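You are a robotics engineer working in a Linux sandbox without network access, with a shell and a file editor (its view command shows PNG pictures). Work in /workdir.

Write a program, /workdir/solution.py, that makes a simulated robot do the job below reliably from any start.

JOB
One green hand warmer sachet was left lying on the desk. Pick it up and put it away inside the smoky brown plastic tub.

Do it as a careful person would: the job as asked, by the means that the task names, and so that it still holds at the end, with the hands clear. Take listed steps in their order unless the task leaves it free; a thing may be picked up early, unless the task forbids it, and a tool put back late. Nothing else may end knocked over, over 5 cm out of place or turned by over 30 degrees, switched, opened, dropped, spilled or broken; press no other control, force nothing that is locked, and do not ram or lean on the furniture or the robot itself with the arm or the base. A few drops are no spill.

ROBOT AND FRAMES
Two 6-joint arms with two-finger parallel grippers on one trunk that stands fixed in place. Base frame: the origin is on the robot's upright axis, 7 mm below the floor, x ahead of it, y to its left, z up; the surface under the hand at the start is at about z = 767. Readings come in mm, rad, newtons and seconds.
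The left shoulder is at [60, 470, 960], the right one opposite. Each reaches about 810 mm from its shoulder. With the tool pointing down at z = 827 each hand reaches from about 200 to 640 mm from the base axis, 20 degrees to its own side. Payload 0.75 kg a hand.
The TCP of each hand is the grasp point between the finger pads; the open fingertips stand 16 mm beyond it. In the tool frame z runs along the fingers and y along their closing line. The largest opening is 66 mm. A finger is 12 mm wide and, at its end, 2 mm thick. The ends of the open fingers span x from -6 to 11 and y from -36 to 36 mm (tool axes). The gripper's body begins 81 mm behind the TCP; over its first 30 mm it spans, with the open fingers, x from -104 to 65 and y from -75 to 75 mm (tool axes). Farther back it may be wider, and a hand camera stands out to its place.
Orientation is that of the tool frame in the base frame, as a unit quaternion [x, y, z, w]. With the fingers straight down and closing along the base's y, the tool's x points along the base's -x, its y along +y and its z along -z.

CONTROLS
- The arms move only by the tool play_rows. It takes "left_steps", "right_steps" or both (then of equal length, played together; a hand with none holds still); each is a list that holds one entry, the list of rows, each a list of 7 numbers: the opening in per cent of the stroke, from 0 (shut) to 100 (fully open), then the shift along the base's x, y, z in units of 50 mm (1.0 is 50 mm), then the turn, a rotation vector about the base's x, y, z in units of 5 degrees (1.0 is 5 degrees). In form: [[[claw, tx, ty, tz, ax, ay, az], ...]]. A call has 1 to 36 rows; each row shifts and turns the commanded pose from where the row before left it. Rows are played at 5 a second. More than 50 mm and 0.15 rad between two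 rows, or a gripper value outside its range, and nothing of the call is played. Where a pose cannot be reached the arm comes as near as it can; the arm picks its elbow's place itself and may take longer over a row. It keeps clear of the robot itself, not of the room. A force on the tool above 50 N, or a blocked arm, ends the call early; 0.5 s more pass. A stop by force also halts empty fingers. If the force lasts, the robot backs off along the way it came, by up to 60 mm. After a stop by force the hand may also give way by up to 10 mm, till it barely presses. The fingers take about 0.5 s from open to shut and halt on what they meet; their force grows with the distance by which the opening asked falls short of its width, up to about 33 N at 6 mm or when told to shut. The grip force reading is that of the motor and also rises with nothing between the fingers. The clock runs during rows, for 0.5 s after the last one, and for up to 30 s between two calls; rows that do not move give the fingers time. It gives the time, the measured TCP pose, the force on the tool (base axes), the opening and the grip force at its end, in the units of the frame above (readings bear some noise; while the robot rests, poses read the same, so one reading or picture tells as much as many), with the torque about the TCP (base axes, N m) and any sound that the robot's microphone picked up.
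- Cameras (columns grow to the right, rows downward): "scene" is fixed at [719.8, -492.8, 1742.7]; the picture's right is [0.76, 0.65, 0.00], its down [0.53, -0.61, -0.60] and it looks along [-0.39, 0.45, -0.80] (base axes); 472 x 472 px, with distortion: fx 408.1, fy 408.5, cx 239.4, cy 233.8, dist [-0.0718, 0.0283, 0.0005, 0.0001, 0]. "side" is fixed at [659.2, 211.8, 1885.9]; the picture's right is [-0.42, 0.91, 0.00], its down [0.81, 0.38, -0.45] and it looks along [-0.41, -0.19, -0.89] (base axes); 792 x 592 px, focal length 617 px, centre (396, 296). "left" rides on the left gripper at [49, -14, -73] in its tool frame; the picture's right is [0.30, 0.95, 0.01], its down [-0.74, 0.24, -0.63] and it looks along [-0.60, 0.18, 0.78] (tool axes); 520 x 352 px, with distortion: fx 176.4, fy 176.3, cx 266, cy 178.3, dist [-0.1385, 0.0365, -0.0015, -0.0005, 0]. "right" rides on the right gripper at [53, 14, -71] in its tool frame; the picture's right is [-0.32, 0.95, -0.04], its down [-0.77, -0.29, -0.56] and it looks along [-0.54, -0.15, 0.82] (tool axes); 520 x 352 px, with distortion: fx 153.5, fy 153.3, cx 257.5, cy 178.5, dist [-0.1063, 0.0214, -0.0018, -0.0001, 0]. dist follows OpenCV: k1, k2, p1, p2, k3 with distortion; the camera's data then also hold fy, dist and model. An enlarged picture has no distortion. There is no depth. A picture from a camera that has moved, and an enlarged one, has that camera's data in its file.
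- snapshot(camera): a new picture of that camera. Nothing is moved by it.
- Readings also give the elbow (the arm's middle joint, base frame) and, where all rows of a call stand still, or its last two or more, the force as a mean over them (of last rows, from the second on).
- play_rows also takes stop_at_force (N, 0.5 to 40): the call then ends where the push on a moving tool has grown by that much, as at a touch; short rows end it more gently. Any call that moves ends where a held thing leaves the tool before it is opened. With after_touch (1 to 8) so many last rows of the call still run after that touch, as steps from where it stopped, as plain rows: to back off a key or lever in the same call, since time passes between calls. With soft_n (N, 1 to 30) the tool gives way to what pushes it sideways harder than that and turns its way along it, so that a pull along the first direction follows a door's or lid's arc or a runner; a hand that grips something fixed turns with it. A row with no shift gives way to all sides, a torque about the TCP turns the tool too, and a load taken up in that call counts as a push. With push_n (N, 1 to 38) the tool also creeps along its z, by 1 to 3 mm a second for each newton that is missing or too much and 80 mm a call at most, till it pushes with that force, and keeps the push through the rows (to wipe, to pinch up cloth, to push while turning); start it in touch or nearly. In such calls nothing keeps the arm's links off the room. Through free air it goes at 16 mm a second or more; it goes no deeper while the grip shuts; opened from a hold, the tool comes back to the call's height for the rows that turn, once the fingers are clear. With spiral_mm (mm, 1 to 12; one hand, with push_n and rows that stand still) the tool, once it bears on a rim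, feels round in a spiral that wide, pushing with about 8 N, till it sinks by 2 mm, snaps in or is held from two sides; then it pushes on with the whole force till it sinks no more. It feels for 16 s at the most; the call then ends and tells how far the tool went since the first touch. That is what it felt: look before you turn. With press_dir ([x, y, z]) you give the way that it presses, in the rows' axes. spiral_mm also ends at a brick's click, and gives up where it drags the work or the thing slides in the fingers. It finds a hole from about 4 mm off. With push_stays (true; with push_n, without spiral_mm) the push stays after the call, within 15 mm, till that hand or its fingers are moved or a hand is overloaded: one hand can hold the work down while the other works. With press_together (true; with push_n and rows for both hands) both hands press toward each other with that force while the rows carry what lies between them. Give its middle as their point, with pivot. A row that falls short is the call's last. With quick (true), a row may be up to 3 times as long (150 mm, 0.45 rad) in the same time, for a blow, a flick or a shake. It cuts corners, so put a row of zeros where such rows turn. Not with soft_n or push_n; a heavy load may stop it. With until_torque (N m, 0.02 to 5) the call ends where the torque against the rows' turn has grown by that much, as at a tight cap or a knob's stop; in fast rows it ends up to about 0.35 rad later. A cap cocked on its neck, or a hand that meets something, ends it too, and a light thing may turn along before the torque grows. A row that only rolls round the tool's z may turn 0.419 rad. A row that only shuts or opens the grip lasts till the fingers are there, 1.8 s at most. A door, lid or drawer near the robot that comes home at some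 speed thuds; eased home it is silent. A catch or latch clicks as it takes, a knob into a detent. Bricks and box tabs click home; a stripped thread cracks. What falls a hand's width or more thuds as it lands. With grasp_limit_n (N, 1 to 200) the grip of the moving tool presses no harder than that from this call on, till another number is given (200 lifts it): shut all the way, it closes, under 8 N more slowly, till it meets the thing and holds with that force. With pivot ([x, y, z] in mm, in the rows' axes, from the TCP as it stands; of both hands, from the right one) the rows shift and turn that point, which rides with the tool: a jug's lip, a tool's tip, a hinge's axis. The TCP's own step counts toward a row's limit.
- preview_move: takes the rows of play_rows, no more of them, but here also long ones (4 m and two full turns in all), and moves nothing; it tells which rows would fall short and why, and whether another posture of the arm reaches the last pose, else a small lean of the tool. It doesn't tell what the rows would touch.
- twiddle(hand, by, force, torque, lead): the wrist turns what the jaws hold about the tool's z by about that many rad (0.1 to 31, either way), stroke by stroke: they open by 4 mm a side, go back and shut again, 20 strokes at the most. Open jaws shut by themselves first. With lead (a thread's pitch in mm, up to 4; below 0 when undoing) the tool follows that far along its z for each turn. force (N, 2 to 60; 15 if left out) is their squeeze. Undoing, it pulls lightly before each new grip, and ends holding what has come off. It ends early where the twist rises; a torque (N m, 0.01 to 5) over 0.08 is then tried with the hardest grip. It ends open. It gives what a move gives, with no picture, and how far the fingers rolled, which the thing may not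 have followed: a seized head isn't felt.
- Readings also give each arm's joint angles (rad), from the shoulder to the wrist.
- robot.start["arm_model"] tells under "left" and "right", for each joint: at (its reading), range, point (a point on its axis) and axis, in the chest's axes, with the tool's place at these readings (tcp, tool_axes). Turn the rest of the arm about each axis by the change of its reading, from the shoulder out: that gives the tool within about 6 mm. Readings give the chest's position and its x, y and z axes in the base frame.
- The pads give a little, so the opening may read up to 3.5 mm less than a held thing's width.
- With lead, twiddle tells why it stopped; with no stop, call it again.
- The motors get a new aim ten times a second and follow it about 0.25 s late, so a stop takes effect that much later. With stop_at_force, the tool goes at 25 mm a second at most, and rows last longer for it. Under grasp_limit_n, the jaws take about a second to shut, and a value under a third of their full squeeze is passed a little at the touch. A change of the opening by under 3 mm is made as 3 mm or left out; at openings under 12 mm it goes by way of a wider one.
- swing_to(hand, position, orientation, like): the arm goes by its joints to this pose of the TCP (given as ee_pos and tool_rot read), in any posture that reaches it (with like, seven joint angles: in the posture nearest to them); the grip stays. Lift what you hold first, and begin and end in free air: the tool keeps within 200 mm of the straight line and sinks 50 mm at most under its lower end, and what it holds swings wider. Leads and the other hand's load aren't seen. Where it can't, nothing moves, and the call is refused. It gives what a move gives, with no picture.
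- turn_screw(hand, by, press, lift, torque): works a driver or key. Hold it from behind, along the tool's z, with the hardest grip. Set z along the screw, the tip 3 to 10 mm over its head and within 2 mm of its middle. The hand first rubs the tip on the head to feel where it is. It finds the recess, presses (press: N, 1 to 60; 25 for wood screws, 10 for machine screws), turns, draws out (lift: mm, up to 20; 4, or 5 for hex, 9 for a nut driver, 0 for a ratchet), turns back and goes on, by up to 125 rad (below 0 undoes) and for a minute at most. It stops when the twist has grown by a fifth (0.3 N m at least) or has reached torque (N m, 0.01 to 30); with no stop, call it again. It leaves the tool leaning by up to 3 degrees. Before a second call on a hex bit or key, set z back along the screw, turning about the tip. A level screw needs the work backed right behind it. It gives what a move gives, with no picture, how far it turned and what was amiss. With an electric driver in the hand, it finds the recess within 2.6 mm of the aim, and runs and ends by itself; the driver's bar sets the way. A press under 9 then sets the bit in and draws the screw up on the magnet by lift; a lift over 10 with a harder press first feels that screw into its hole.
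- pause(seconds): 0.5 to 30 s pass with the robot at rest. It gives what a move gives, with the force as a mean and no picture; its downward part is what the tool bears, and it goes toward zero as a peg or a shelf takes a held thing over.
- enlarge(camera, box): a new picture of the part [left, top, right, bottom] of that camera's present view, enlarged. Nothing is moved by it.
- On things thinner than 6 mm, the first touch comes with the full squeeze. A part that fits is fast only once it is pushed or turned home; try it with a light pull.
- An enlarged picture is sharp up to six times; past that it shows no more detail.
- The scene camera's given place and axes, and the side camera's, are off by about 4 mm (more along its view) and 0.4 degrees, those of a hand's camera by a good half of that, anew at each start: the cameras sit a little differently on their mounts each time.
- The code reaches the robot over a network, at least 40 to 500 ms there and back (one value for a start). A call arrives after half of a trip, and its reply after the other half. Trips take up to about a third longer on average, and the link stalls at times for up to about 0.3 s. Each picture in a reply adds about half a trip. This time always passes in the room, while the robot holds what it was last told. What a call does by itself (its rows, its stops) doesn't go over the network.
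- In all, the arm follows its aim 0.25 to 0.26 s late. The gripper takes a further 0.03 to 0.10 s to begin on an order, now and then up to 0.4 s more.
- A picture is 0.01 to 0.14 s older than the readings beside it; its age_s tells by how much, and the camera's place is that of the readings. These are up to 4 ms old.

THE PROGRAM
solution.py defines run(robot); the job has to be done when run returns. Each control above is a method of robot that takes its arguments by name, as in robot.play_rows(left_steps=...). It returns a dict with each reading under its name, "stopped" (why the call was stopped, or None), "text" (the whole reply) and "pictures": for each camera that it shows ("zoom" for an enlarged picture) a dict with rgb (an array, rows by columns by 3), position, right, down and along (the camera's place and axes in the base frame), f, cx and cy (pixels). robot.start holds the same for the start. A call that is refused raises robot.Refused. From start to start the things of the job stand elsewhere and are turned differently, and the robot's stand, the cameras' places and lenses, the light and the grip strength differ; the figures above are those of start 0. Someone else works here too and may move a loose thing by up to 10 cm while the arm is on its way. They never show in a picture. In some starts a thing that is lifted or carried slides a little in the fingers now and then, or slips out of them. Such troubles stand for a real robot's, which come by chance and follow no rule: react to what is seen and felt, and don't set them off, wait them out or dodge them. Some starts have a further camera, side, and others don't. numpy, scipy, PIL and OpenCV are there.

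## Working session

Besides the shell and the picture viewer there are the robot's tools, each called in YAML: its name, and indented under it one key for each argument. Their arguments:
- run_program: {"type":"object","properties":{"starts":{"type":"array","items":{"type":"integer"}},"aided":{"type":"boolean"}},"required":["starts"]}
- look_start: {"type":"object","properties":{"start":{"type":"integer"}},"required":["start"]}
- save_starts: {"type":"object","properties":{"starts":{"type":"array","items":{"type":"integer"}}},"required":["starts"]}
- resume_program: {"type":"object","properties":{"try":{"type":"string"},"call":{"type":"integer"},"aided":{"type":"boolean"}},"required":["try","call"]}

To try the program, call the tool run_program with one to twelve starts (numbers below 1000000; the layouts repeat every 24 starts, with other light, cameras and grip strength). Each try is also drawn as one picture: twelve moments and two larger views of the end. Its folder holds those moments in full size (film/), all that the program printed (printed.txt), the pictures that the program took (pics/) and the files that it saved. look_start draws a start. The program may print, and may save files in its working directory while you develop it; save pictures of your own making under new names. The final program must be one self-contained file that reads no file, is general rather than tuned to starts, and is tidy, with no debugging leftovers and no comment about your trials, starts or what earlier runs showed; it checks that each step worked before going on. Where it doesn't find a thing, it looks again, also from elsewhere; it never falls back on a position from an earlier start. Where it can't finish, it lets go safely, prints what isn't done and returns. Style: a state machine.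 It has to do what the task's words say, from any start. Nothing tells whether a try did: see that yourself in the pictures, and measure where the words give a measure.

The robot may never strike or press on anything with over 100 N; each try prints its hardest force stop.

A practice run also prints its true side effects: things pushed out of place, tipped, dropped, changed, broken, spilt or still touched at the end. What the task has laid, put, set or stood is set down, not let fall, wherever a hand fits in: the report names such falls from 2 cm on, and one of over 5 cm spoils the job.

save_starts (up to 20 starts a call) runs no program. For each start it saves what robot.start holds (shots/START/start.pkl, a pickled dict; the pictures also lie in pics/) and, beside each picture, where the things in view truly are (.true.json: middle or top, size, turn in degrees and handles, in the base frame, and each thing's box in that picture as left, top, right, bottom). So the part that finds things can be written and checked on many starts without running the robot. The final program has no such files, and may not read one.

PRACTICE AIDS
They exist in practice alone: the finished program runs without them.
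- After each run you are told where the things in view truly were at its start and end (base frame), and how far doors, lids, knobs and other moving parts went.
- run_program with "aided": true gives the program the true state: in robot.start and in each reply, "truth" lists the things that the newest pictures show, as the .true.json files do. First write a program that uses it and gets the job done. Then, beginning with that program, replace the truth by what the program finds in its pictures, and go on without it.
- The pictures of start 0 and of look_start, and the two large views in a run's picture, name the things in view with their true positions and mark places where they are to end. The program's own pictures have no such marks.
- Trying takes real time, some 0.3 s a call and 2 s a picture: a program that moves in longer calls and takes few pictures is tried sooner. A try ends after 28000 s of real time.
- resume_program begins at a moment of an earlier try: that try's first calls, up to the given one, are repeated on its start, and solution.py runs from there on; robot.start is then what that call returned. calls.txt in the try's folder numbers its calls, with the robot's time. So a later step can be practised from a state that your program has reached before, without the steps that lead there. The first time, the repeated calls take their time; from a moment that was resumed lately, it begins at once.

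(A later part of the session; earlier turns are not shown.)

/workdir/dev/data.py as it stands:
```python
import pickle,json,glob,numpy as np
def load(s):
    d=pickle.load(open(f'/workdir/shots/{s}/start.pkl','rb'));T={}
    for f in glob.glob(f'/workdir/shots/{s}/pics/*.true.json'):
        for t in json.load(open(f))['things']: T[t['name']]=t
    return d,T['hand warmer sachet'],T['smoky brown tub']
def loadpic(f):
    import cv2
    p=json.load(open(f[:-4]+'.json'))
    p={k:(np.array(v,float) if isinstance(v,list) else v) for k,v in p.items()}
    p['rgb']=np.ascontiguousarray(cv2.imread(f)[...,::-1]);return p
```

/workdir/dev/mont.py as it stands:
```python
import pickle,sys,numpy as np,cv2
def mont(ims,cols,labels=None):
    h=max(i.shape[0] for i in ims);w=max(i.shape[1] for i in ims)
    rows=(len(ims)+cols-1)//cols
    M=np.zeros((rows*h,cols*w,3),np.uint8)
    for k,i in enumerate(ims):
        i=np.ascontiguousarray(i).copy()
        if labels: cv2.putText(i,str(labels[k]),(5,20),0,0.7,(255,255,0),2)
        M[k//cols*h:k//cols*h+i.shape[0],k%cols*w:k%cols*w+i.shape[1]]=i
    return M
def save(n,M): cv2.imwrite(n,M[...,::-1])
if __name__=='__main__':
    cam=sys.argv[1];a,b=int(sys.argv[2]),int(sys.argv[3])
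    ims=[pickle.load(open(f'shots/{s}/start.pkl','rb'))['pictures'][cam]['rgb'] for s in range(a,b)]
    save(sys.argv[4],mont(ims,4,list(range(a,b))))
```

```bash
cd /workdir; cat src/b_vision.py
```

```text
# ------------------------------------------------------------------ vision

SLIDES = grid(range(-98, 99, 7), range(-98, 99, 7), [0], [0], [0], [0])
Sighting = namedtuple("Sighting", "pose score")


class View:
    """A picture with its camera model and maps of colour ratios."""

    def __init__(self, picture):
        self.eye = np.array(picture["position"], float)
        self.axes = np.array([picture["right"], picture["down"], picture["along"]], float)
        self.focal = np.array([picture["f"], picture.get("fy", picture["f"])], float)
        self.centre = np.array([picture["cx"], picture["cy"]], float)
        self.dist = np.array(picture.get("dist", np.zeros(5)), float)
        smooth = cv2.GaussianBlur(np.asarray(picture["rgb"], np.float32), (0, 0), 0.9)
        red, green, blue = np.moveaxis(np.log(smooth + 6), 2, 0)
        self.size = np.array(green.shape[::-1])
        bright = green >= np.median(green)
        self.light, self.green, self.brown = (
            m - np.median(m[bright]) for m in (green, green - red, red - blue))

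    def turn(self, turn, pivot):
        self.eye, self.axes = pivot + turn.apply(self.eye - pivot), turn.apply(self.axes)

    def pixels(self, points):
        """Pixels of points (..., 3); NaN where a point is out of sight."""
        local = (points - self.eye) @ self.axes.T
        depth = np.maximum(local[..., 2], 1e-3)
        x, y = local[..., 0] / depth, local[..., 1] / depth
        k1, k2, p1, p2, k3 = self.dist
        r2 = x * x + y * y
        gain = 1 + r2 * (k1 + r2 * (k2 + r2 * k3))
        uv = np.stack([x * gain + 2 * p1 * x * y + p2 * (r2 + 2 * x * x),
                       y * gain + 2 * p2 * x * y + p1 * (r2 + 2 * y * y)], -1)
        uv = uv * self.focal + self.centre
        uv[(r2 > 8) | ((uv < 0) | (uv > self.size - 1)).any(-1)] = np.nan
        return uv

    def on_plane(self, pixels, height):
        """Where the rays through the pixels meet a level plane."""
        matrix = np.array([[self.focal[0], 0, self.centre[0]],
                           [0, self.focal[1], self.centre[1]], [0, 0, 1]])
        flat = cv2.undistortPointsIter(np.asarray(pixels, float).reshape(-1, 1, 2), matrix,
                                       self.dist, None, None, (cv2.TERM_CRITERIA_COUNT, 30, 0))
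        rays = np.c_[flat[:, 0], np.ones(len(flat))] @ self.axes
        return self.eye + rays * ((height - self.eye[2]) / np.minimum(rays[:, 2:], -0.05))

    def sample(self, image, points):
        """Values of a map at points (n, m, 3); NaN where out of sight."""
        uv = np.nan_to_num(self.pixels(points), nan=-9).astype(np.float32)
        return cv2.remap(image, uv, None, cv2.INTER_LINEAR, borderValue=(np.nan,) * 4)


class Patch:
    """A green region of a view, laid onto a level plane."""

    def __init__(self, view, points, height):
        self.view, self.outline = view, hull(points[:, :2])
        m = cv2.moments(self.outline)
        area = max(m["m00"], 1e-6)
        self.centre = np.array([m["m10"] / area, m["m01"] / area, height])
        self.share = area / np.prod(SACHET_SIZE)
        self.span = 2 * cv2.minEnclosingCircle(self.outline)[1]

    def extent(self, direction):
        """How far the patch reaches from its centre along a direction."""
        return ((self.outline - self.centre[:2]) @ direction[:2]).max()

    def depths(self, points):
        """How far inside each side of the outline the points lie."""
        sides = np.roll(self.outline, -1, 0) - self.outline
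        normals = np.c_[sides[:, 1], -sides[:, 0]] / np.linalg.norm(sides, axis=1, keepdims=True)
        return (self.outline * normals).sum(1) - np.asarray(points)[..., :2] @ normals.T

    def edge(self, direction):
        """How far a ray from the centre runs before it leaves the patch."""
        gaps = self.depths(self.centre)
        rates = gaps - self.depths(self.centre + direction)
        return (gaps[rates > 0] / rates[rates > 0]).min()

    def matched_to(self, whole):
        """This close view of the sachet, corrected by the whole of it as it was seen before.

        What the picture's edge cuts off is filled in; else the size tells the plane's height.
        """
        body, centre = grid(range(-80, 81, 4), range(-80, 81, 4), [0]), self.centre
        body = body[whole.depths(whole.centre + body).min(1) > 0]
        for _ in range(12):
            seen = ~np.isnan(self.view.pixels(centre + body)[:, 0])
            centre = self.centre - body[seen].sum(0) / max(seen.sum(), 1)
        if seen.mean() < 0.93 and self.share < 0.93 * whole.share:
            return Patch(whole.view, whole.outline + (centre - whole.centre)[:2], centre[2])
        eye, drop = self.view.eye, self.view.eye[2] - centre[2]
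        scale = np.clip(np.sqrt(whole.share / self.share), 1 - 15 / drop, 1 + 12 / drop)
        return Patch(self.view, eye[:2] + scale * (self.outline - eye[:2]), eye[2] - scale * drop)


def green_mask(view):
    mask = (view.green > 0.10) & (view.green + view.brown > -0.02) & (view.light > -1.1)
    mask = cv2.morphologyEx(mask.astype(np.uint8), cv2.MORPH_OPEN, np.ones((3, 3)))
    return cv2.morphologyEx(mask, cv2.MORPH_CLOSE, np.ones((5, 5)))


def green_patches(view, height):
    """The green regions of a view; pieces that fit into one sachet are joined."""
    mask = green_mask(view)
    contours, _ = cv2.findContours(mask, cv2.RETR_EXTERNAL, cv2.CHAIN_APPROX_NONE)
    patches = []
    for contour in sorted(contours, key=cv2.contourArea, reverse=True)[:12]:
        inside = (cv2.fillPoly(np.zeros_like(mask), [contour], 1) & mask) > 0
        if cv2.contourArea(contour) < 25:
            continue
        pale = np.percentile(view.green[inside], 75) < 0.14
        yellowish = np.median((view.green + view.brown)[inside]) > 0.5
        if pale or yellowish:
            continue
        piece = Patch(view, view.on_plane(contour[:, 0], height), height)
        for i, patch in enumerate(patches):
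            joined = Patch(view, np.vstack([patch.outline, piece.outline]), height)
            if joined.span < 1.15 * np.hypot(*SACHET_SIZE) and joined.share < 1.25:
                patches[i] = joined
                break
        else:
            patches.append(piece)
    return patches


def likeliest_sachet(views, height, expected, anywhere):
    """The patch most like the sachet. Near the expected place a crumpled one will do."""
    def rating(patch):
        fit = min(patch.share, 1 / patch.share)
        if expected is not None and np.linalg.norm(level(patch.centre - expected)) < 170:
            return fit + 0.4
        return fit if anywhere else 0

    patches = [patch for view in views for patch in green_patches(view, height)
               if patch.span < 200 and 150 < patch.centre[0] < 900 and abs(patch.centre[1]) < 1100]
    return max((patch for patch in patches if rating(patch) > 0.5), key=rating, default=None)


def green_shift(before, after):
    """The share of the green that differs between two views, where no dark finger hides it."""
    lit = (np.minimum(before.light, after.light) > -0.8).astype(np.uint8)
    a, b = (green_mask(view) & cv2.erode(lit, np.ones((5, 5))) for view in (before, after))
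    return cv2.erode(a ^ b, np.ones((3, 3))).sum() / ((a | b).sum() + 200)


def bare_share(patch, spot):
    """How much of the ground round a spot looks like the desk beside the patch."""
    view = patch.view
    ring = about_z(np.linspace(0, 2 * np.pi, 24, endpoint=False)).apply([1, 0, 0])
    beside = view.sample(view.brown, (patch.centre + 80 * ring)[None])
    around = spot + np.multiply.outer([20, 40, 60], ring)
    if np.isnan(beside).all():
        return 0.0
    like_desk = abs(view.sample(view.brown, around) - np.nanmedian(beside)) < 0.05
    return np.mean(like_desk | (view.sample(view.green, around) > 0.10))


def spaced_along(corners, height, count):
    """Evenly spaced points on a level counter-clockwise loop, and their outward normals."""
    corners = np.vstack([corners, corners[:1]])
    arc = np.r_[0, np.cumsum(np.linalg.norm(np.diff(corners, axis=0), axis=1))]
    at = np.linspace(0, arc[-1], count, endpoint=False)
    points = np.c_[np.interp(at, arc, corners[:, 0]), np.interp(at, arc, corners[:, 1]),
                   np.full(count, height)]
    normals = np.cross(np.roll(points, -1, 0) - np.roll(points, 1, 0), UP)
    return points, normals / np.linalg.norm(normals, axis=1, keepdims=True)


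def wall_edges(tub, eye):
    """Where the tub's walls end as seen from eye, with normals away from them (tub frame).

    These are the tub's outline and the border of its paler floor.
    """
    eye, rim_height, foot = tub.to_local(eye), TUB_HEIGHT - 2, rounded_outline(*TUB_FOOT)
    foot_at_rim = eye[:2] + (foot - eye[:2]) * (1 - rim_height / eye[2])
    outline, outward = spaced_along(hull(np.vstack([rounded_outline(*TUB_RIM), foot_at_rim])),
                                    rim_height, 90)
    on_handle = rounded_distance(*outline.T[:2], *TUB_HANDLES) < 0
    outline[on_handle, 0] = np.sign(outline[on_handle, 0]) * TUB_HANDLES[0]
    floor, to_wall = spaced_along(foot, 2, 50)
    inside = ((floor - eye) * to_wall).sum(1) > 0
    return np.vstack([outline, floor[inside]]), np.vstack([outward, -1.5 * to_wall[inside]])


def tub_scores(view, tub, changes, pivot, gap):
    """For each change of pose, how much of the walls' edges is browner and darker on the wall.

    A change is a shift and a rotation vector about the pivot.
    """
    points, normals = wall_edges(tub, view.eye)
    turns = Rot.from_rotvec(changes[:, 3:]).as_matrix().transpose(0, 2, 1)
    origins = pivot + changes[:, None, :3]
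    maps = np.dstack([view.brown, view.light, view.green])
    wall, beside = (view.sample(maps, (tub.to_base(points + side * normals) - pivot) @ turns + origins)
                    for side in (-gap, gap))
    browner = np.clip((wall[..., 0] - beside[..., 0]) / 0.10, -0.5, 1)
    darker = np.clip((beside[..., 1] - wall[..., 1]) / 0.20, 0, 1)
    usable = ((beside[..., 1] > -0.9) & (wall[..., 1] > -1.2)
              & (np.maximum(wall[..., 2], beside[..., 2]) < 0.18))
    return np.where(usable, browner * (0.4 + 0.6 * darker), 0).mean(1)


def fit_tub(view, tub, pivot, spread, caution=0.0):
    """Refine the tub's pose by a narrowing random search."""
    rng = np.random.default_rng(0)
    mean, cov = np.zeros(6), 1.5 * np.eye(6)
    for gap in np.geomspace(10, 3, 12):
        trials = rng.multivariate_normal(mean, cov, 1200)
        scores = tub_scores(view, tub, trials * spread, pivot, gap)
        best = np.argsort(caution * (trials ** 2).sum(1) - scores)[:60]
        mean, cov = trials[best].mean(0), 1.5 * np.cov(trials[best].T) + 1e-3 * np.eye(6)
    shift, turn = np.split(mean * spread, 2)
    return Sighting(tub.turned(Rot.from_rotvec(turn), pivot).shifted(shift), scores[best].mean())


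def search_tub(view, desk):
    """The upright tub that best explains a view."""
    xs, ys = np.arange(150, 950, 6), np.arange(-900, 900, 6)
    cells = grid(xs, ys, [desk + 0.7 * TUB_HEIGHT]).reshape(len(xs), len(ys), 3)
    not_pink = view.green + view.brown > 0
    brown = np.nan_to_num(view.sample(np.clip(view.brown, 0, 0.4) * not_pink, cells))
    blobs = cv2.GaussianBlur(brown, (0, 0), 7) - 0.7 * cv2.GaussianBlur(brown, (0, 0), 25)
    found, slides = [], SLIDES[::2]
    for _ in range(3):
        spot = cells.reshape(-1, 3)[blobs.argmax()]
        blobs[np.linalg.norm(cells - spot, axis=2) < 130] = -1
        for yaw in np.radians(np.arange(0, 180, 9)):
            tub = Pose(level(spot) + desk * UP, about_z(yaw))
            scores = tub_scores(view, tub, slides, tub.p, 8)
            found.append(Sighting(tub.shifted(slides[scores.argmax(), :3]), scores.max()))
    found.sort(key=lambda sighting: -sighting.score)
    return max((fit_tub(view, tub, tub.p, [6, 6, 0, 0, 0, 0.06]) for tub, _ in found[:3]),
               key=lambda sighting: sighting.score)


def tub_has_moved(views_and_tubs):
    """Whether the views fit the tub better somewhere else than where each saw it before."""
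    scores = np.mean([tub_scores(view, tub, SLIDES, tub.p, 6) for view, tub in views_and_tubs], 0)
    stayed = np.linalg.norm(SLIDES, axis=1) < 12
    return scores[~stayed].max() > scores[stayed].max() + 0.03


def lies_in(tub, patch):
    x, y, _ = tub.to_local(patch.centre)
    return rounded_distance(x, y, *TUB_FOOT) < 8
```

```bash
cd /workdir; cat src/c_arm.py src/d_plan.py; cat dev/build.sh dev/wrap.py
```

```text
# -------------------------------------------------------------------- arms

DOWN = Rot.from_quat([0, 1, 0, 0])
TIP = np.array([2.5, 0.0, 16.0])        # middle of the fingertips, from the TCP
WRIST = np.array([-2.5, 0.0, -216.0])   # from the fingertips
LINK = 303.0                            # upper arm and forearm alike
REACH = 596.0                           # shoulder to wrist, short of a straight elbow
SAG = 35.0                              # the wrist hangs up to this far under its aim
SHOULDER, ELBOW = 1, 3                  # among the joint angles
STRAIGHT = 0.2                          # the elbow's angle with the arm straight
STROKE = 66.0


def tool_turn(yaw, lean):
    """Fingers down, turned by yaw about the vertical, then leaned by a level rotation vector."""
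    return Rot.from_rotvec(lean) * about_z(yaw) * DOWN


def steps_along(path):
    """The TCP's shifts and turns from pose to pose, and a last step at rest."""
    steps = []
    for a, b in zip(path, path[1:]):
        shift, turn = b.to_base(-TIP) - a.to_base(-TIP), (b.R * a.R.inv()).as_rotvec()
        parts = int(max(np.linalg.norm(shift) / 40, np.linalg.norm(turn) / 0.13)) + 1
        steps += [np.r_[shift, turn] / parts] * parts
    return steps + [np.zeros(6)]


class Arm:
    """One arm. Its poses are those of the fingertips, with the tool's axes."""

    def __init__(self, robot, side):
        self.robot, self.side, self.reading = robot, side, robot.start
        self.opening = STROKE
        self.skew = Rot.identity()      # the hand's true axes in the axes that are read
        self.aim = self.read_turn       # the commanded orientation
        self.shoulder = np.add(robot.start["chest position"],
                               robot.start["arm_model"][side]["point"][1])
        picture = robot.start["pictures"][side]
        self.camera = self.pose.to_local(picture["position"])
        self.gaze = self.pose.R.inv().apply(picture["along"])

    @property
    def read_turn(self):
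        return Rot.from_quat(self.reading[self.side + "_tool_rot"])

    @property
    def pose(self):
        turn = self.read_turn
        return Pose(self.reading[self.side + "_ee_pos"] + turn.apply(TIP), turn * self.skew)

    @property
    def joints(self):
        return np.array(self.reading[self.side + "_joint angles"])

    @property
    def width(self):
        return self.reading[self.side + "_width"]

    def look(self):
        view, hand = View(self.robot.snapshot(camera=self.side)["pictures"][self.side]), self.pose
        view.turn(hand.R * self.skew * hand.R.inv(), hand.p)
        return view

    def true_up(self, thing, view):
        """Correct hand and view by an upright thing that seems to lean; give its true pose."""
        hand, error = self.pose, Rot.from_rotvec(np.cross(thing.R.apply(UP), UP))
        self.skew = self.skew * hand.R.inv() * error * hand.R
        view.turn(error, hand.p)
        return thing.turned(error, hand.p)

    def body(self, opening):
        """Points on the outside of fingers, rail, wrist and both camera housings."""
        y = opening / 2
        edges = [([-8, y + 2, 0], [-32, y + 27, -71], 5), ([8, y + 2, 0], [31, y + 27, -71], 5),
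                 ([-27, 75, -96], [26, 75, -96], 3), ([-27, 75, -118], [26, 75, -118], 3),
                 ([-29, 56, -96], [-37, 0, -96], 4), ([28, 56, -96], [34, 0, -96], 4),
                 ([-98, 26, -114], [-57, 26, -134], 4), ([-107, 26, -134], [-98, 0, -114], 2),
                 ([26, 30, -120], [26, 30, -216], 4), ([-35, 30, -120], [-30, 30, -216], 4)]
        half = np.vstack([np.linspace(*edge) for edge in edges])
        housing = np.array([[7, 8, 0], [14, 8, -12], [-5, 8, -8]])
        return np.vstack([half, half * [1, -1, 1],
                          self.camera + housing, self.camera + housing * [1, -1, 1]])

    def outward(self, point):
        return unit(level(point - self.shoulder))

    def stretch(self, pose):
        return np.linalg.norm(pose.to_base(WRIST) + SAG * UP - self.shoulder)

    def reaches(self, tips, turn, reach=REACH):
        """Whether the wrist is within reach and bent enough to stay steerable."""
        wrist = np.atleast_2d(tips) + turn.apply(WRIST) + SAG * UP - self.shoulder
        far, flat = np.linalg.norm(wrist, axis=1), np.linalg.norm(wrist[:, :2], axis=1)
        forearm = np.arctan2(wrist[:, 2], flat) - np.arccos(np.minimum(far / (2 * LINK), 1))
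        fingers = turn.apply(UP)
        bend = forearm - np.arctan2(fingers[2], wrist[:, :2] @ fingers[:2] / flat)
        return (far <= reach) & (flat > 170) & (bend > 0.3)

    def within_reach(self, pose):
        """The pose, leaned outward about the fingertips as far as the arm's length needs."""
        step = Rot.from_rotvec(0.005 * np.cross(self.outward(pose.p), UP))
        for _ in range(240):
            if self.stretch(pose) <= REACH:
                break
            pose = Pose(pose.p, step * pose.R)
        return pose

    def coordinates(self, pose):
        """Position, yaw and lean; the yaw is kept within half a turn of the arm's own."""
        fingers = pose.R.apply(UP)
        lean = unit(np.cross(-UP, fingers)) * np.arccos(np.clip(-fingers[2], -1, 1))
        yaw = heading((Rot.from_rotvec(-lean) * pose.R).apply([-1, 0, 0]))
        own = heading(self.outward(pose.p))
        return np.r_[pose.p, own + (yaw - own + np.pi) % (2 * np.pi) - np.pi, lean]

    def roll(self, pose):
        return self.coordinates(pose)[3] - heading(self.outward(pose.p))

    def play(self, steps, **options):
        """Play steps (shift in mm, turn in rad); False if the robot stopped them.

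        Rows turn the aim, not the hand that trails it, so their axes are set off by that lag.
        """
        for part in np.split(np.array(steps), range(36, len(steps), 36)):
            lag = self.aim * self.read_turn.inv()
            turns = lag.apply(part[:, 3:])
            claw = np.full(len(part), 100 * self.opening / STROKE)
            rows = np.c_[claw, part[:, :3] / 50, np.degrees(turns) / 5]
            self.reading = self.robot.play_rows(**{self.side + "_steps": [rows.tolist()]}, **options)
            if self.reading["stopped"]:
                self.aim = self.read_turn
                return False
            for turn in turns:
                self.aim = Rot.from_rotvec(turn) * self.aim
            if "out of reach" in self.reading["text"]:
                self.aim = self.read_turn
        return True

    def grip(self, opening, rows=3, **options):
        self.opening = opening
        return self.play(np.zeros((rows, 6)), **options)

    def bend_elbow(self):
        """Free an elbow that has gone past straight: raise the arm, straighten it, then bend it."""
        hand, axis = self.pose, np.cross(UP, self.outward(self.pose.to_base(WRIST)))
        self.play(steps_along([hand.turned(Rot.from_rotvec(angle * axis), self.shoulder)
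                               for angle in np.linspace(0, -0.35, 12)]))
        if self.pose.p[2] < hand.p[2] + 150:
            return
        self.play([np.r_[20 * unit(self.pose.to_base(WRIST) - self.shoulder), 0, 0, 0]] * 2)
        bent = self.pose.turned(Rot.from_rotvec(0.42 * axis), self.reading[self.side + "_elbow"])
        self.aim = bent.R * self.skew.inv()
        self.reading = self.robot.swing_to(
            hand=self.side, position=bent.to_base(-TIP).tolist(),
            orientation=self.aim.as_quat().tolist(), like=(self.joints + np.eye(7)[ELBOW]).tolist())

    def move(self, *waypoints, pace=25.0, tolerance=14.0, tries=4):
        """Go through the waypoints at pace mm a row; False if the hand did not get there.

        The soft joints leave the hand short, so what remains of the path is played again.
        """
        path, marks = [], [self.coordinates(pose) for pose in (self.pose, *waypoints)]
        for a, b in zip(marks, marks[1:]):
            count = max(np.linalg.norm(b[:3] - a[:3]) / pace, np.linalg.norm(b[3:] - a[3:]) / 0.11)
            for c in np.linspace(a, b, int(count) + 2)[1:]:
                path.append(self.within_reach(Pose(c[:3], tool_turn(c[3], c[4:]))))
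        for _ in range(tries):
            played = self.play(steps_along([self.pose] + path))
            if self.joints[ELBOW] < STRAIGHT:
                self.bend_elbow()
                return False
            if not played:
                return False
            gaps = [np.linalg.norm(pose.p - self.pose.p) for pose in path]
            if gaps[-1] <= tolerance:
                break
            path = path[min(np.argmin(gaps) + 1, len(path) - 1):]
        return gaps[-1] <= tolerance + 10

    def stand_by(self, bearing=0, distance=220):
        """Hold the hand high, that far from the shoulder and so many degrees toward the middle."""
        yaw = -np.sign(self.shoulder[1]) * np.radians(bearing)
        rest = Pose(self.shoulder + about_z(yaw).apply([distance, 0, 170]), tool_turn(yaw, [0, 0, 0]))
        self.skew = Rot.identity()
        if np.linalg.norm(self.pose.p - rest.p) > 50:
            self.move(self.pose.shifted(40 * UP), rest, pace=30, tolerance=45)


# ---------------------------------------------------------------- planning

PINCH_OPENING = 60.0
HEM = 12.0                  # how far inside the sachet's end the outer finger comes down
RELEASE_OPENING = 40.0
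SET_DOWN_HEIGHT = 33.0      # of the fingertips, when the hanging end rests on the ground
ROLLS = np.arange(-160, 161, 10)

Grasp = namedtuple("Grasp", "pose end shortfall")   # end: the way to the sachet's pinched end
Plan = namedtuple("Plan", "choice cost")
NO_PLAN = Plan(None, np.inf)


def grasp_on(arm, patch, turn, end):
    """The pinch with both fingers on the sachet near one of its ends, or as close as reach allows."""
    offset = max(patch.edge(end) - HEM - PINCH_OPENING / 2, 0.0)
    pose = Pose(patch.centre + offset * end, turn)
    shortfall = max(arm.stretch(pose) + 8 - REACH, 0)
    return Grasp(pose.shifted(-shortfall * arm.outward(pose.p)), end, shortfall)


def viewpoint(pinch):
    """The pose as straight over a pinch as still lets the hand's camera see the whole sachet."""
    x, _, z = pinch.R.inv().apply(UP)
    return Pose(pinch.to_base([np.clip(-80 * x / z, -36, -21), 0, -80]), pinch.R)


def tub_clearance(tub, points):
    """The least distance of points from the tub, taken as a block as wide as its rim."""
    x, y, z = tub.to_local(points).T
    aside = np.minimum(rounded_distance(x, y, *TUB_RIM), rounded_distance(x, y, *TUB_HANDLES))
    return np.maximum(aside, z - TUB_HEIGHT).min()


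def crowding(pinch, body, tub):
    """The cost of coming close to desk or tub, on the whole way down to a pinch."""
    way = np.linspace(pinch.to_base(body), viewpoint(pinch).to_base(body), 3)
    from_tub = tub_clearance(tub, np.vstack(way))
    from_desk = pinch.R.apply(body[body[:, 2] < -60])[:, 2].min()
    if min(from_tub, from_desk) < 10:
        return np.inf
    return 0.08 * max(42 - from_tub, 0) ** 2 + 2 * max(30 - from_desk, 0)


def plan_grasp(arm, patch, tub, place, missed_ends):
    """The best reachable pinch: along the sachet, over bare desk and clear of the tub."""
    body, best = arm.body(PINCH_OPENING), NO_PLAN
    for roll in np.radians(ROLLS):
        yaw = heading(arm.outward(patch.centre)) + roll
        across, closing = about_z(yaw).apply([[1, 0, 0], [0, 1, 0]])
        for end in (closing, -closing):
            hold_cost = (0.35 * (patch.extent(across) + patch.extent(-across))
                         - 0.4 * min(patch.edge(end) + patch.extent(-end), SACHET_SIZE[0])
                         - 40 * bare_share(patch, patch.centre + (patch.edge(end) - HEM) * end)
                         + 5 * abs(roll - arm.roll(place))
                         + sum(12 * max(end @ missed, 0) ** 8 for missed in missed_ends))
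            for tilt in range(-50, 51, 5):
                grasp = grasp_on(arm, patch, tool_turn(yaw, np.radians(tilt) * closing), end)
                cost = hold_cost + 0.012 * tilt ** 2 + 2 * grasp.shortfall
                if cost < best.cost and patch.depths(grasp.pose.p).min() > HEM:
                    cost += crowding(grasp.pose, body, tub)
                    if cost < best.cost and arm.reaches(*grasp.pose)[0]:
                        best = Plan(grasp, cost)
    return best


def lowest_heights(spots, points, margins):
    """How low the fingertips may sink at each spot with each margin to the tub (tub frame)."""
    x, y = spots[:, :1] + points[:, 0], spots[:, 1:] + points[:, 1]
    from_mouth = rounded_distance(x, y, *TUB_MOUTH)
    from_rim = rounded_distance(x, y, TUB_HANDLES[0], *TUB_RIM[1:])
    for margin in margins:
        ground = np.clip(((from_mouth + margin) / 19 + 1) * TUB_HEIGHT, 3, TUB_HEIGHT + margin)
        ground[from_rim > 2 * margin] = 2 * margin
        yield np.maximum((ground - points[:, 2]).max(1), SET_DOWN_HEIGHT)


def plan_place(arm, tub, like=None, leeway=0):
    """The reachable hand pose that takes the sachet to the tub's floor with most room to spare.

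    With like, the hand is turned by no more than leeway degrees from that pose.
    """
    if like is None:
        own = heading(arm.outward(tub.p))
        roll, out, aside = np.radians(grid(ROLLS, range(0, 57, 4), (-10, 0, 10))).T
        turns = tool_turn(own + roll, about_z(own).apply(np.c_[aside, -out, 0 * out]))
        squint = np.arccos(-turns.apply(arm.gaze)[:, 2].clip(-1, 1))
        efforts = (12 * np.hypot(out, aside) + 1.5 * abs(roll - arm.roll(arm.pose))
                   + 35 * np.maximum(squint - 0.7, 0))
    else:
        nudges = np.radians(grid(*[np.linspace(-leeway, leeway, 5)] * 3))
        turns = Rot.from_rotvec(nudges * [1, 1, 0.5]) * like.R
        efforts = 12 * np.linalg.norm(nudges, axis=1)
    body, sachet = arm.body(RELEASE_OPENING), grid((-48, 48), (-30, 30), [0])
    floor = grid(range(-66, 67, 6), range(-30, 31, 6), [SET_DOWN_HEIGHT])
    best = NO_PLAN
    for i in np.argsort(efforts):
        if efforts[i] > best.cost:
            break
        spots = floor[arm.reaches(tub.to_base(floor), turns[i], REACH + 6), :2]
        if len(spots) == 0:
            continue
        turn = tub.R.inv() * turns[i]
        heights = np.array([*lowest_heights(spots, turn.apply(body), (7, 13, 22))])
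        corners = spots[:, None] + turn.apply(sachet)[:, :2]
        overlap = rounded_distance(*corners.T, *TUB_FOOT).clip(0).max(0)
        tips = tub.to_base(np.c_[spots, heights[0]])
        costs = ([0.6, 0.5, 0.25] @ (heights - SET_DOWN_HEIGHT) + 0.3 * overlap
                 + 0.05 * np.linalg.norm(spots * [1, 2], axis=1) + efforts[i])
        costs[~arm.reaches(tips, turns[i], REACH - 15)] += 2
        costs[~arm.reaches(tips, turns[i])] = np.inf
        if costs.min() < best.cost:
            best = Plan(Pose(tips[costs.argmin()], turns[i]), costs.min())
    return best
#!/bin/bash
# usage: build.sh final | build.sh NOSIDE EXTRA
cd /workdir
if [ "$1" = final ]; then cat src/[a-e]_*.py > solution.py; else (cat src/[a-e]_*.py; echo "NOSIDE=$1;EXTRA=$2"; cat dev/wrap.py $3) > solution.py; fi
python -m py_compile solution.py && wc -l solution.py


# ======== development wrapper (logging only; not part of the final program)
import pickle,time
LOG=open('log.txt','w')
np.set_printoptions(precision=1,suppress=True,linewidth=200)
def log(*a): print(*a,file=LOG,flush=True)
class Spy:
    def __init__(s,r):
        s.r=r;s.start=dict(r.start);s.Refused=r.Refused;s.T={};s.n=0;s.note(r.start)
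        if NOSIDE: s.start['pictures']={k:v for k,v in r.start['pictures'].items() if k!='side'}
    def note(s,r):
        for t in r.get('truth') or []: s.T[t['name']]=t
    def __getattr__(s,n):
        def f(**k):
            r=getattr(s.r,n)(**k);s.note(r);s.n+=1
            for a in('right','left'):
              if n=='play_rows' and a+'_steps' in k:
                log('   ',s.n,a[0],r['time_s'],np.array(k[a+'_steps'][0])[:,1:4].sum(0)*50,'->',r[a+'_ee_pos'],'F',r[a+'_force']+[r[a+'_joint angles'][3]],'w',r[a+'_width'],r[a+'_gripper_force'],(r['stopped'] or '')[:90],*(['S',s.T.get('hand warmer sachet',{}).get('centre'),'T',s.T.get('smoky brown tub',{}).get('centre')] if s.T else []))
            return r
        return f
REC=[];PATH=[]
def _wrap(name):
    f=getattr(Job,name)
    def g(self):
        log(name.upper());PATH.append(name[:3] if name!='look_around' else 'LOOK');t=self.trouble;self.trouble=None
        try: r=f(self)
        finally:
            if self.trouble: log('  FAIL',self.trouble);PATH.append('!')
            else: self.trouble=t
        if name in('carry','aim','enter') and self.place is not None: log('  place',self.tub.to_local(self.place.p),np.degrees(self.arm.coordinates(self.place)[3:]),'desk %.0f tubz %.0f'%(self.desk,self.tub.p[2]))
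        if name=='choose_arm': PATH.append(self.arm.side[0].upper())
        if name=='lower': log('  AT',self.tub.to_local(self.arm.pose.p),'over desk %.0f'%(self.arm.pose.p[2]-self.desk));PATH.append('%.0f'%(self.arm.pose.p[2]-self.desk))
        if name in('approach','align') and self.grasp: log('  grasp',self.grasp.pose.p,np.degrees(self.arm.coordinates(self.grasp.pose)[3:]),self.grasp.end,'err',self.arm.pose.p-self.grasp.pose.p)
        if EXTRA and name in('lower',): self.arm.look()
        c=self.robot.T.get('hand warmer sachet',{}).get('corners')
        if c and name in('enter','lower'): log('  tail',self.arm.pose.p[2]-np.array(c)[:,2],'lowest',np.array(c)[:,2].min()-self.desk)
        return r
    if name!='give_up': setattr(Job,name,g)
for _s in State:
    if _s is not State.DONE: _wrap(_s.name.lower())
_fs,_st,_ft,_mv=Job.find_sachet,Job.sight_tub,search_tub,tub_has_moved
_gs=green_shift
def green_shift(a,b):
    r=_gs(a,b);log('  shift %.2f'%r);PATH.append('%.2f'%r);return r
def fs(self,*v,**k):
    p=_fs(self,*v,**k)
    log('  sachet',self.robot.n,*([p.centre,'share %.2f'%p.share,'tips',p.depths(self.arm.pose.to_base([[0,-30,0],[0,30,0]])).min(1)] if p else [None]));return p
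def st(self,view,*a,**k):
    t0=self.tub;s0=self.arm.pose.R;REC.append((self.robot.n,tuple(self.arm.pose),tuple(t0),view.eye,view.axes,a))
    sc=_st(self,view,*a,**k)
    log('  SIGHT',self.robot.n,sc,'%.2f'%tub_scores(view,self.tub,np.zeros((1,6)),self.tub.p,3)[0],self.tub.p-t0.p,'yaw',np.degrees((self.tub.R*t0.R.inv()).as_rotvec())[2].round(1),'skew',np.degrees((self.arm.pose.R*s0.inv()).as_rotvec()),'abs',self.tub.p);return sc
def search_tub(v,d):
    r=_ft(v,d);log('  tub',r.pose.p,'%.0f'%np.degrees(heading(r.pose.R.apply([1,0,0]))),'%.2f'%r.score);return r
def tub_has_moved(x):
    r=_mv(x);st=np.linalg.norm(SLIDES,axis=1)<12;S=[tub_scores(v,t,SLIDES,t.p,6) for v,t in x]
    log('  moved',r,*['%.2f/%.2f%s'%(s[st].max(),s[~st].max(),SLIDES[s.argmax(),:2].astype(int)) for s in S]);return r
Job.find_sachet,Job.sight_tub=fs,st
def run(robot):
    try: Job(Spy(robot)).run()
    finally: pickle.dump(REC,open('rec.pkl','wb'));log('PATH',*PATH);print(*PATH)
```

```bash
cd /workdir; cut -c1-230 runs/030_start319/log.txt | head -90; cat dev/sq; cat dev/exp16.py
```

```text
SURVEY
  sachet 2 [537.4 -65.3 764. ] share 0.99 tips [-204.2 -203. ]
  tub [349.8  49.6 760. ] 134 0.55
  tub [349.5  45.7 760. ] 135 0.60
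CHOOSE_ARM
    3 l 7.4 [ 13.5 360.1  43.9] -> [284.6, 470.5, 1149.9] F [5.1, -0.3, -2.0] w 66.1 0.1  S [542.0, -62.0, 762.0] T [351.0, 49.0, 820.0]
APPROACH
    4 r 11.9 [ 269.   -17.8 -220.5] -> [539.2, -125.7, 852.5] F [4.8, 2.0, 5.2] w 59.8 0.1  S [542.0, -62.0, 762.0] T [351.0, 49.0, 820.0]
  grasp [520.5 -71.5 764. ] [-69.7  18.8   6.9  -0. ] [-0.9 -0.3 -0. ] err [ 16.3 -46.9  74.2]
ALIGN
  sachet 5 [540.9 -68.5 764. ] share 0.89 tips [-13.9   0.9]
  moved False 0.41/0.34[0 0] 0.58/0.26[0 0]
    8 r 14.9 [-15.4  46.  -54.3] -> [522.4, -79.8, 795.1] F [-6.3, -4.7, 4.6] w 59.8 0.1  S [542.0, -62.0, 762.0] T [351.0, 49.0, 820.0]
  sachet 9 [543.6 -62.2 764. ] share 0.98 tips [ 0.9 38.4]
  moved False 0.35/0.30[ 0 -7] 0.59/0.26[0 0]
  grasp [522.3 -74.  763.4] [-69.7  18.8   6.9  -0. ] [-0.9 -0.3 -0. ] err [-2.7  1.4 17.5]
TOUCH
    12 r 16.9 [0. 0. 0.] -> [522.7, -79.5, 780.7] F [4.5, 1.8, 6.2] w 59.8 0.0  S [541.0, -62.0, 763.0] T [351.0, 49.0, 820.0]
    13 r 18.4 [0. 0. 0.] -> [524.8, -78.3, 774.9] F [-1.0, -1.7, 11.3] w 59.5 0.1  S [544.0, -60.0, 762.0] T [351.0, 49.0, 820.0]
    14 r 20.0 [0. 0. 0.] -> [527.7, -80.9, 774.6] F [-6.3, -7.8, 13.3] w 59.8 0.1  S [545.0, -61.0, 763.0] T [351.0, 49.0, 820.0]
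  sachet 15 [547.8 -63.  760.5] share 0.96 tips [-0.6 34.3]
    16 r 21.9 [ 0.  0. 66.] -> [516.0, -83.6, 797.2] F [-0.5, -0.5, -8.1] w 59.8 0.0  S [532.0, -68.0, 774.0] T [351.0, 49.0, 820.0]
    17 r 23.3 [11.7  2.7 43.4] -> [526.3, -77.1, 837.9] F [-0.2, -0.1, -8.3] w 59.8 0.0  S [537.0, -67.0, 763.0] T [351.0, 49.0, 820.0]
ALIGN
  sachet 18 [540.6 -68.1 760.5] share 1.05 tips [-4.  29.5]
  moved False 0.32/0.29[ 0 -7] 0.59/0.26[0 0]
    21 r 25.5 [  2.5  -9.9 -39. ] -> [531.6, -86.8, 817.4] F [19.2, 12.7, 0.7] w 59.8 0.1  S [537.0, -67.0, 763.0] T [351.0, 49.0, 820.0]
    22 r 26.7 [ -2.8  -0.2 -18.5] -> [531.8, -84.5, 816.4] F [0.3, -0.3, 5.2] w 59.8 0.0  S [537.0, -67.0, 763.0] T [351.0, 49.0, 820.0]
    23 r 27.6 [ -3.   -2.5 -17.5] -> [526.9, -87.6, 794.8] F [-17.7, -11.4, 2.6] w 59.8 0.2  S [537.0, -67.0, 763.0] T [351.0, 49.0, 820.0]
  sachet 24 [538.5 -68.6 760.5] share 1.05 tips [-3.1 29. ]
  moved False 0.37/0.32[0 0] 0.59/0.26[0 0]
  grasp [525.7 -79.  763.5] [-69.7  18.8   6.9  -0. ] [-0.9 -0.3 -0. ] err [-1.6 -1.3 17.1]
TOUCH
    27 r 29.6 [0. 0. 0.] -> [526.5, -88.3, 780.7] F [-12.6, -7.9, 4.2] w 59.8 0.1  S [537.0, -67.0, 763.0] T [351.0, 49.0, 820.0]
    28 r 31.2 [0. 0. 0.] -> [528.5, -86.0, 775.1] F [-21.3, -12.9, 11.5] w 59.8 0.1  S [541.0, -66.0, 763.0] T [351.0, 49.0, 820.0]
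    29 r 32.7 [0. 0. 0.] -> [529.0, -82.9, 774.8] F [0.9, 1.6, 9.9] w 59.8 0.1  S [542.0, -65.0, 763.0] T [351.0, 49.0, 820.0]
  sachet 30 [539.4 -66.7 760.7] share 0.95 tips [-5.9 26.3]
    31 r 34.6 [ 0.  0. 66.] -> [521.4, -92.3, 797.9] F [-1.4, 0.2, -8.8] w 59.8 0.1  S [533.0, -72.0, 763.0] T [351.0, 49.0, 820.0]
    32 r 36.0 [ 7.6  9.4 42.9] -> [535.4, -82.0, 839.8] F [6.8, 4.4, -7.2] w 59.8 0.1  S [533.0, -72.0, 763.0] T [351.0, 49.0, 820.0]
ALIGN
  sachet 33 [541.4 -73.6 760.7] share 1.17 tips [ 9.6 29.1]
  moved False 0.33/0.29[0 0] 0.59/0.26[0 0]
    36 r 38.2 [ -5.4  -8.2 -31.8] -> [528.0, -89.2, 819.2] F [8.6, 5.8, -2.3] w 59.8 0.1  S [533.0, -72.0, 763.0] T [351.0, 49.0, 820.0]
  sachet 37 [537.8 -73.7 760.7] share 1.11 tips [ 2.3 30.8]
  moved False 0.38/0.33[ 0 -7] 0.59/0.26[0 0]
    40 r 40.4 [  1.5   0.4 -16.4] -> [531.8, -86.6, 826.1] F [3.9, 3.3, 4.8] w 59.8 0.0  S [533.0, -72.0, 763.0] T [351.0, 49.0, 820.0]
    41 r 41.9 [ -2.3  -2.2 -23.3] -> [530.0, -88.4, 802.8] F [4.7, 3.3, 6.0] w 59.8 0.0  S [533.0, -72.0, 763.0] T [351.0, 49.0, 820.0]
  sachet 42 [536.4 -73.4 760.7] share 1.08 tips [ 4.4 26.9]
  moved False 0.36/0.32[ 0 -7] 0.59/0.27[0 0]
  grasp [526.5 -80.7 766.2] [-69.7  18.8   6.9  -0. ] [-0.9 -0.3 -0. ] err [ 0.7 -0.3 22.4]
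TOUCH
    45 r 43.9 [0. 0. 0.] -> [530.3, -88.2, 787.2] F [3.1, 2.0, 5.3] w 59.8 0.1  S [533.0, -72.0, 763.0] T [351.0, 49.0, 820.0]
    46 r 45.5 [0. 0. 0.] -> [529.7, -87.3, 775.0] F [-1.4, -0.9, 7.3] w 59.8 0.0  S [539.0, -71.0, 763.0] T [351.0, 49.0, 820.0]
    47 r 47.1 [0. 0. 0.] -> [531.6, -86.8, 774.8] F [-5.3, -3.5, 9.2] w 59.8 0.0  S [541.0, -72.0, 763.0] T [351.0, 49.0, 820.0]
  sachet 48 [540.2 -73.9 760.7] share 1.01 tips [-1.  24.2]
PINCH
    49 r 48.8 [0. 0. 0.] -> [531.0, -84.3, 774.1] F [-5.9, -2.6, 12.0] w 11.5 0.1  S [536.0, -73.0, 768.0] T [351.0, 49.0, 820.0]
    50 r 50.1 [0. 0. 0.] -> [530.4, -82.3, 773.7] F [13.8, 10.1, 12.2] w 1.8 6.4  S [533.0, -72.0, 768.0] T [351.0, 49.0, 820.0]
LIFT
    51 r 53.5 [ -2.1  -1.8 206.2] -> [527.7, -89.0, 940.7] F [25.2, 17.3, 0.2] w 1.8 7.5  S [527.0, -77.0, 929.0] T [351.0, 49.0, 820.0]
    52 r 54.7 [ 0.6  4.9 39.2] -> [530.5, -83.3, 977.2] F [14.1, 9.5, -2.5] w 1.8 7.4  S [531.0, -71.0, 966.0] T [351.0, 49.0, 820.0]
CARRY
  moved False 0.41/0.27[0 0] 0.59/0.27[0 0]
    55 r 59.1 [-168.   114.4    5.6] -> [364.3, 27.2, 1011.4] F [-6.6, -11.1, -3.9] w 1.8 6.9  S [359.0, 30.0, 994.0] T [351.0, 49.0, 820.0]
    56 r 60.1 [ -1.8   3.9 -28.6] -> [363.3, 31.7, 970.9] F [12.1, 19.5, 4.3] w 1.8 7.5  S [359.0, 34.0, 953.0] T [351.0, 49.0, 820.0]
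  place [-18.    0.   36.3] [30.7  0.  -0.   0. ] desk 757 tubz 757
AIM
  SIGHT 57 True 0.34 [5.2 5.7 0.4] yaw 4.3 skew [ 1.4  0.9 -0. ] abs [354.7  51.4 757.1]
  moved False 0.54/0.38[0 0] 0.49/0.26[0 0] 0.41/0.20[0 0]
    60 r 63.1 [ -7.4  18.9 -66. ] -> [353.6, 49.8, 917.7] F [-12.6, -23.5, -4.6] w 1.8 7.8  S [349.0, 51.0, 900.0] T [351.0, 49.0, 820.0]
  place [ 0.  0. 33.] [28.7  4.  -0.1  0. ] desk 757 tubz 757
ENTER
  SIGHT 61 True 0.29 [ 1.5 -1.6 -0.3] yaw -0.3 skew [-0.6 -0.4 -0. ] abs [356.2  49.9 756.8]
  moved False 0.57/0.38[0 0] 0.49/0.26[0 0] 0.33/0.17[0 0]
    64 r 66.4 [  4.7  -0.3 -55.9] -> [355.6, 49.5, 859.1] F [-15.5, -25.6, -1.9] w 1.8 7.4  S [350.0, 50.0, 842.0] T [351.0, 49.0, 820.0]
  place [ 0.  0. 33.] [30.1  4.   1.5 -0. ] desk 757 tubz 757
  tail [-15.  -6.   4.  26.] lowest 60.275774944905606
LOWER
  moved False 0.46/0.32[-7  0] 0.49/0.27[0 0]
    67 r 68.9 [  3.1   0.7 -53.3] -> [357.4, 50.9, 806.6] F [-17.0, -28.7, 1.4] w 1.8 7.1  S [351.0, 51.0, 793.0] T [351.0, 49.0, 820.0]
  AT [ 1.4  0.3 33.8] over desk 34
  tail [-12.4 -16.4  25.6  10.6] lowest 8.275774944905606
RELEASE
    68 r 69.8 [0. 0. 0.] -> [357.4, 50.9, 806.3] F [-17.5, -29.7, 1.8] w 11.9 0.3  S [353.0, 54.0, 787.0] T [351.0, 49.0, 820.0]
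    69 r 70.6 [0. 0. 0.] -> [357.4, 50.9, 806.7] F [-17.3, -28.0, 1.5] w 19.9 0.1  S [354.0, 54.0, 784.0] T [351.0, 49.0, 820.0]
    70 r 71.4 [0. 0. 0.] -> [357.4, 50.9, 806.5] F [-17.0, -28.8, 1.3] w 28.0 0.0  S [355.0, 53.0, 777.0] T [351.0, 49.0, 820.0]
    71 r 72.3 [0. 0. 0.] -> [357.3, 50.9, 806.6] F [-16.3, -28.7, 1.5] w 39.9 0.0  S [355.0, 53.0, 777.0] T [351.0, 49.0, 820.0]
DRAW_OUT
    72 r 73.9 [-0.3 -0.6 49.3] -> [356.6, 47.6, 831.8] F [17.4, 30.4, -4.3] w 39.9 0.0  S [355.0, 53.0, 777.0] T [351.0, 49.0, 820.0]
    73 r 75.1 [ 0.4  2.7 24.1] -> [357.8, 50.2, 855.6] F [15.1, 23.7, -3.6] w 39.9 0.0  S [355.0, 53.0, 777.0] T [351.0, 49.0, 820.0]
#!/bin/bash
sed 's/\.0\b//g; s/, / /g; s/  */ /g; s/right //; s/\[ /[/g' | cut -c1-${1:-170}
def fold(robot,arm):
    t=robot.T['hand warmer sachet'];c=np.array(t['corners'],float);q=arm.pose.to_local(t['centre'])
    return np.linalg.norm(q+TIP),q
def run(robot):
    global PINCH_OPENING,HEM,PRESS
    robot=Spy(robot);job=Job(robot);T=lambda:robot.T['hand warmer sachet'];S=lambda:np.array(T()['centre'],float)
    home=None;names=list(VAR);k0=int(S()[0])%len(names);st=State.SURVEY;out=open('res.txt','w')
    for name in (names[k0:]+names[:k0])*REPS:
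        V=VAR[name];PINCH_OPENING=V.get('op',60.);HEM=V.get('hem',12.);PRESS=dict(PRESS,push_n=7)
        for n in range(20):
            st=getattr(job,st.name.lower())()
            if st in(State.PINCH,State.GIVE_UP,State.LOOK_AROUND):break
        if st is not State.PINCH: print('no pinch',*PATH[-5:]);return
        arm=job.arm;s0=arm.pose.to_local(S());z0=arm.pose.p[2]
        if home is None: home=S()+(15 if S()[0]<560 else 0)*unit(level(np.array([800,0,0])-S()))
        PRESS=dict(PRESS,push_n=V.get('push',7));log('VARIANT',name)
        V.get('do',Job.pinch)(job)
        w=arm.width;f0=arm.reading[arm.side+'_gripper_force'];dz=arm.pose.p[2]-z0;job.rise(110);h,q=fold(robot,arm);h2=0
        if S()[2]>job.desk+30:
            top=arm.pose
            for k in range(4):
                arm.move(Pose(top.p+(1-k%2)*90*UP,Rot.from_rotvec((1-k%2)*.4*np.cross(arm.outward(top.p),UP))*top.R),pace=16);robot.pause(seconds=1.5)
            arm.grip(arm.opening,1)
            h2=fold(robot,arm)[0]
        print(name,'t%.0f w %.1f>%.1f f %.1f>%.1f hang %d %d'%(np.degrees(np.linalg.norm(arm.coordinates(arm.pose)[4:])),w,arm.width,f0,arm.reading[arm.side+'_gripper_force'],h,h2),file=out,flush=True)
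        if S()[2]>job.desk+30:
            g=arm.pose.shifted(level(home-S()))
            arm.move(g.at_height(job.desk+80),g.at_height(job.desk+24),pace=14,tolerance=8)
        arm.grip(12,1,grasp_limit_n=200);arm.grip(66,2);job.rise(110)
        if S()[2]>job.desk+35:
            print('SNAG',file=out,flush=True);arm.grip(0,5);arm.grip(66,2)
        job.expected=S();job.sachet=job.find_sachet(arm.look()) or job.sachet;st=State.APPROACH

def gap(g,lim):
    def f(job):
        job.arm.grip(12,2,grasp_limit_n=200,**PRESS);job.arm.grip(g,3,grasp_limit_n=lim,**PRESS)
    return f
def direct(g):
    def f(job): job.arm.grip(g,3,grasp_limit_n=200,**PRESS);job.arm.grip(g,1,**PRESS)
    return f
VAR=dict(op66=dict(op=66.),g8=dict(op=66.,do=gap(8,200)),g5=dict(op=66.,do=gap(5,6)),g3=dict(op=66.,do=gap(2.5,6)),d6=dict(op=66.,do=direct(6)),lim3=dict(op=66.,do=gap(0,3)))
REPS=2
```

```bash
cd /workdir; cat dev/planall.py; ls runs/030_start319 runs/030_start319/pics; ls shots | wc -l
```

```text
import sys,time; sys.path.insert(0,'dev')
from data import *
exec(''.join(open(f).read() for f in sorted(glob.glob('src/*.py'))))
np.set_printoptions(precision=0,suppress=True)
class R: pass
for s in range(24):
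    d,a,t=load(s);r=R();r.start=d;desk=t['foot_top_z'][0]
    tub=Pose(level(t['centre'])+desk*UP,about_z(np.radians(t['yaw'])))
    p=likeliest_sachet([View(d['pictures']['scene'])],desk+4,None);o=[]
    for side in('right','left'):
        arm=Arm(r,side);pl,c=plan_place(arm,tub)
        if pl is None: continue
        g,c2=plan_grasp(arm,p,tub,pl,[])
        if g is None: continue
        an=lambda q:np.degrees([arm.roll(q),np.linalg.norm(arm.coordinates(q)[4:])]).round().astype(int)
        o+=['|',side[0],'%.0f'%(c+c2),'g',an(g.pose),'p',tub.to_local(pl.p).round().astype(int),an(pl)]
    print(s,*o)
runs/030_start319:
calls.txt
film
film.png
log.txt
pics
printed.txt
rec.pkl
solution.py

runs/030_start319/pics:
000_left.json
000_left.png
000_right.json
000_right.png
000_scene.json
000_scene.png
000_side.json
000_side.png
001_scene.json
001_scene.png
002_side.json
002_side.png
006_right.json
006_right.png
007_scene.json
007_scene.png
008_side.json
008_side.png
010_right.json
010_right.png
011_scene.json
011_scene.png
012_side.json
012_side.png
016_right.json
016_right.png
020_right.json
020_right.png
021_scene.json
021_scene.png
022_side.json
022_side.png
026_right.json
026_right.png
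027_scene.json
027_scene.png
028_side.json
028_side.png
032_right.json
032_right.png
036_right.json
036_right.png
037_scene.json
037_scene.png
038_side.json
038_side.png
040_right.json
040_right.png
041_scene.json
041_scene.png
042_side.json
042_side.png
045_right.json
045_right.png
046_scene.json
046_scene.png
047_side.json
047_side.png
051_right.json
051_right.png
058_scene.json
058_scene.png
059_side.json
059_side.png
063_right.json
063_right.png
064_scene.json
064_scene.png
065_side.json
065_side.png
067_right.json
067_right.png
068_scene.json
068_scene.png
069_side.json
069_side.png
071_scene.json
071_scene.png
072_side.json
072_side.png
081_right.json
081_right.png
083_right.json
083_right.png
087_right.json
087_right.png
40
```

```bash
cd /workdir; python dev/mr.py 3 352 runs/030_start319/pics/010_right.png runs/030_start319/pics/016_right.png runs/030_start319/pics/032_right.png runs/030_start319/pics/051_right.png runs/030_start319/pics/002_side.png runs/030_start319/pics/022_side.png; cat dev/mr.py
```

```text
import sys,glob,os; sys.path.insert(0,'/workdir/dev')
from mont import *
cols=int(sys.argv[1]);H=int(sys.argv[2]);fs=[f for a in sys.argv[3:] for f in sorted(glob.glob(a))]
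ims=[cv2.imread(f)[...,::-1] for f in fs]
ims=[cv2.resize(i,None,fx=H/i.shape[0],fy=H/i.shape[0],interpolation=cv2.INTER_AREA) for i in ims]
save('/workdir/dev/m.png',mont(ims,cols,[f.split('/')[1].split('start')[-1]+':'+os.path.basename(f)[:-4] for f in fs]))
```

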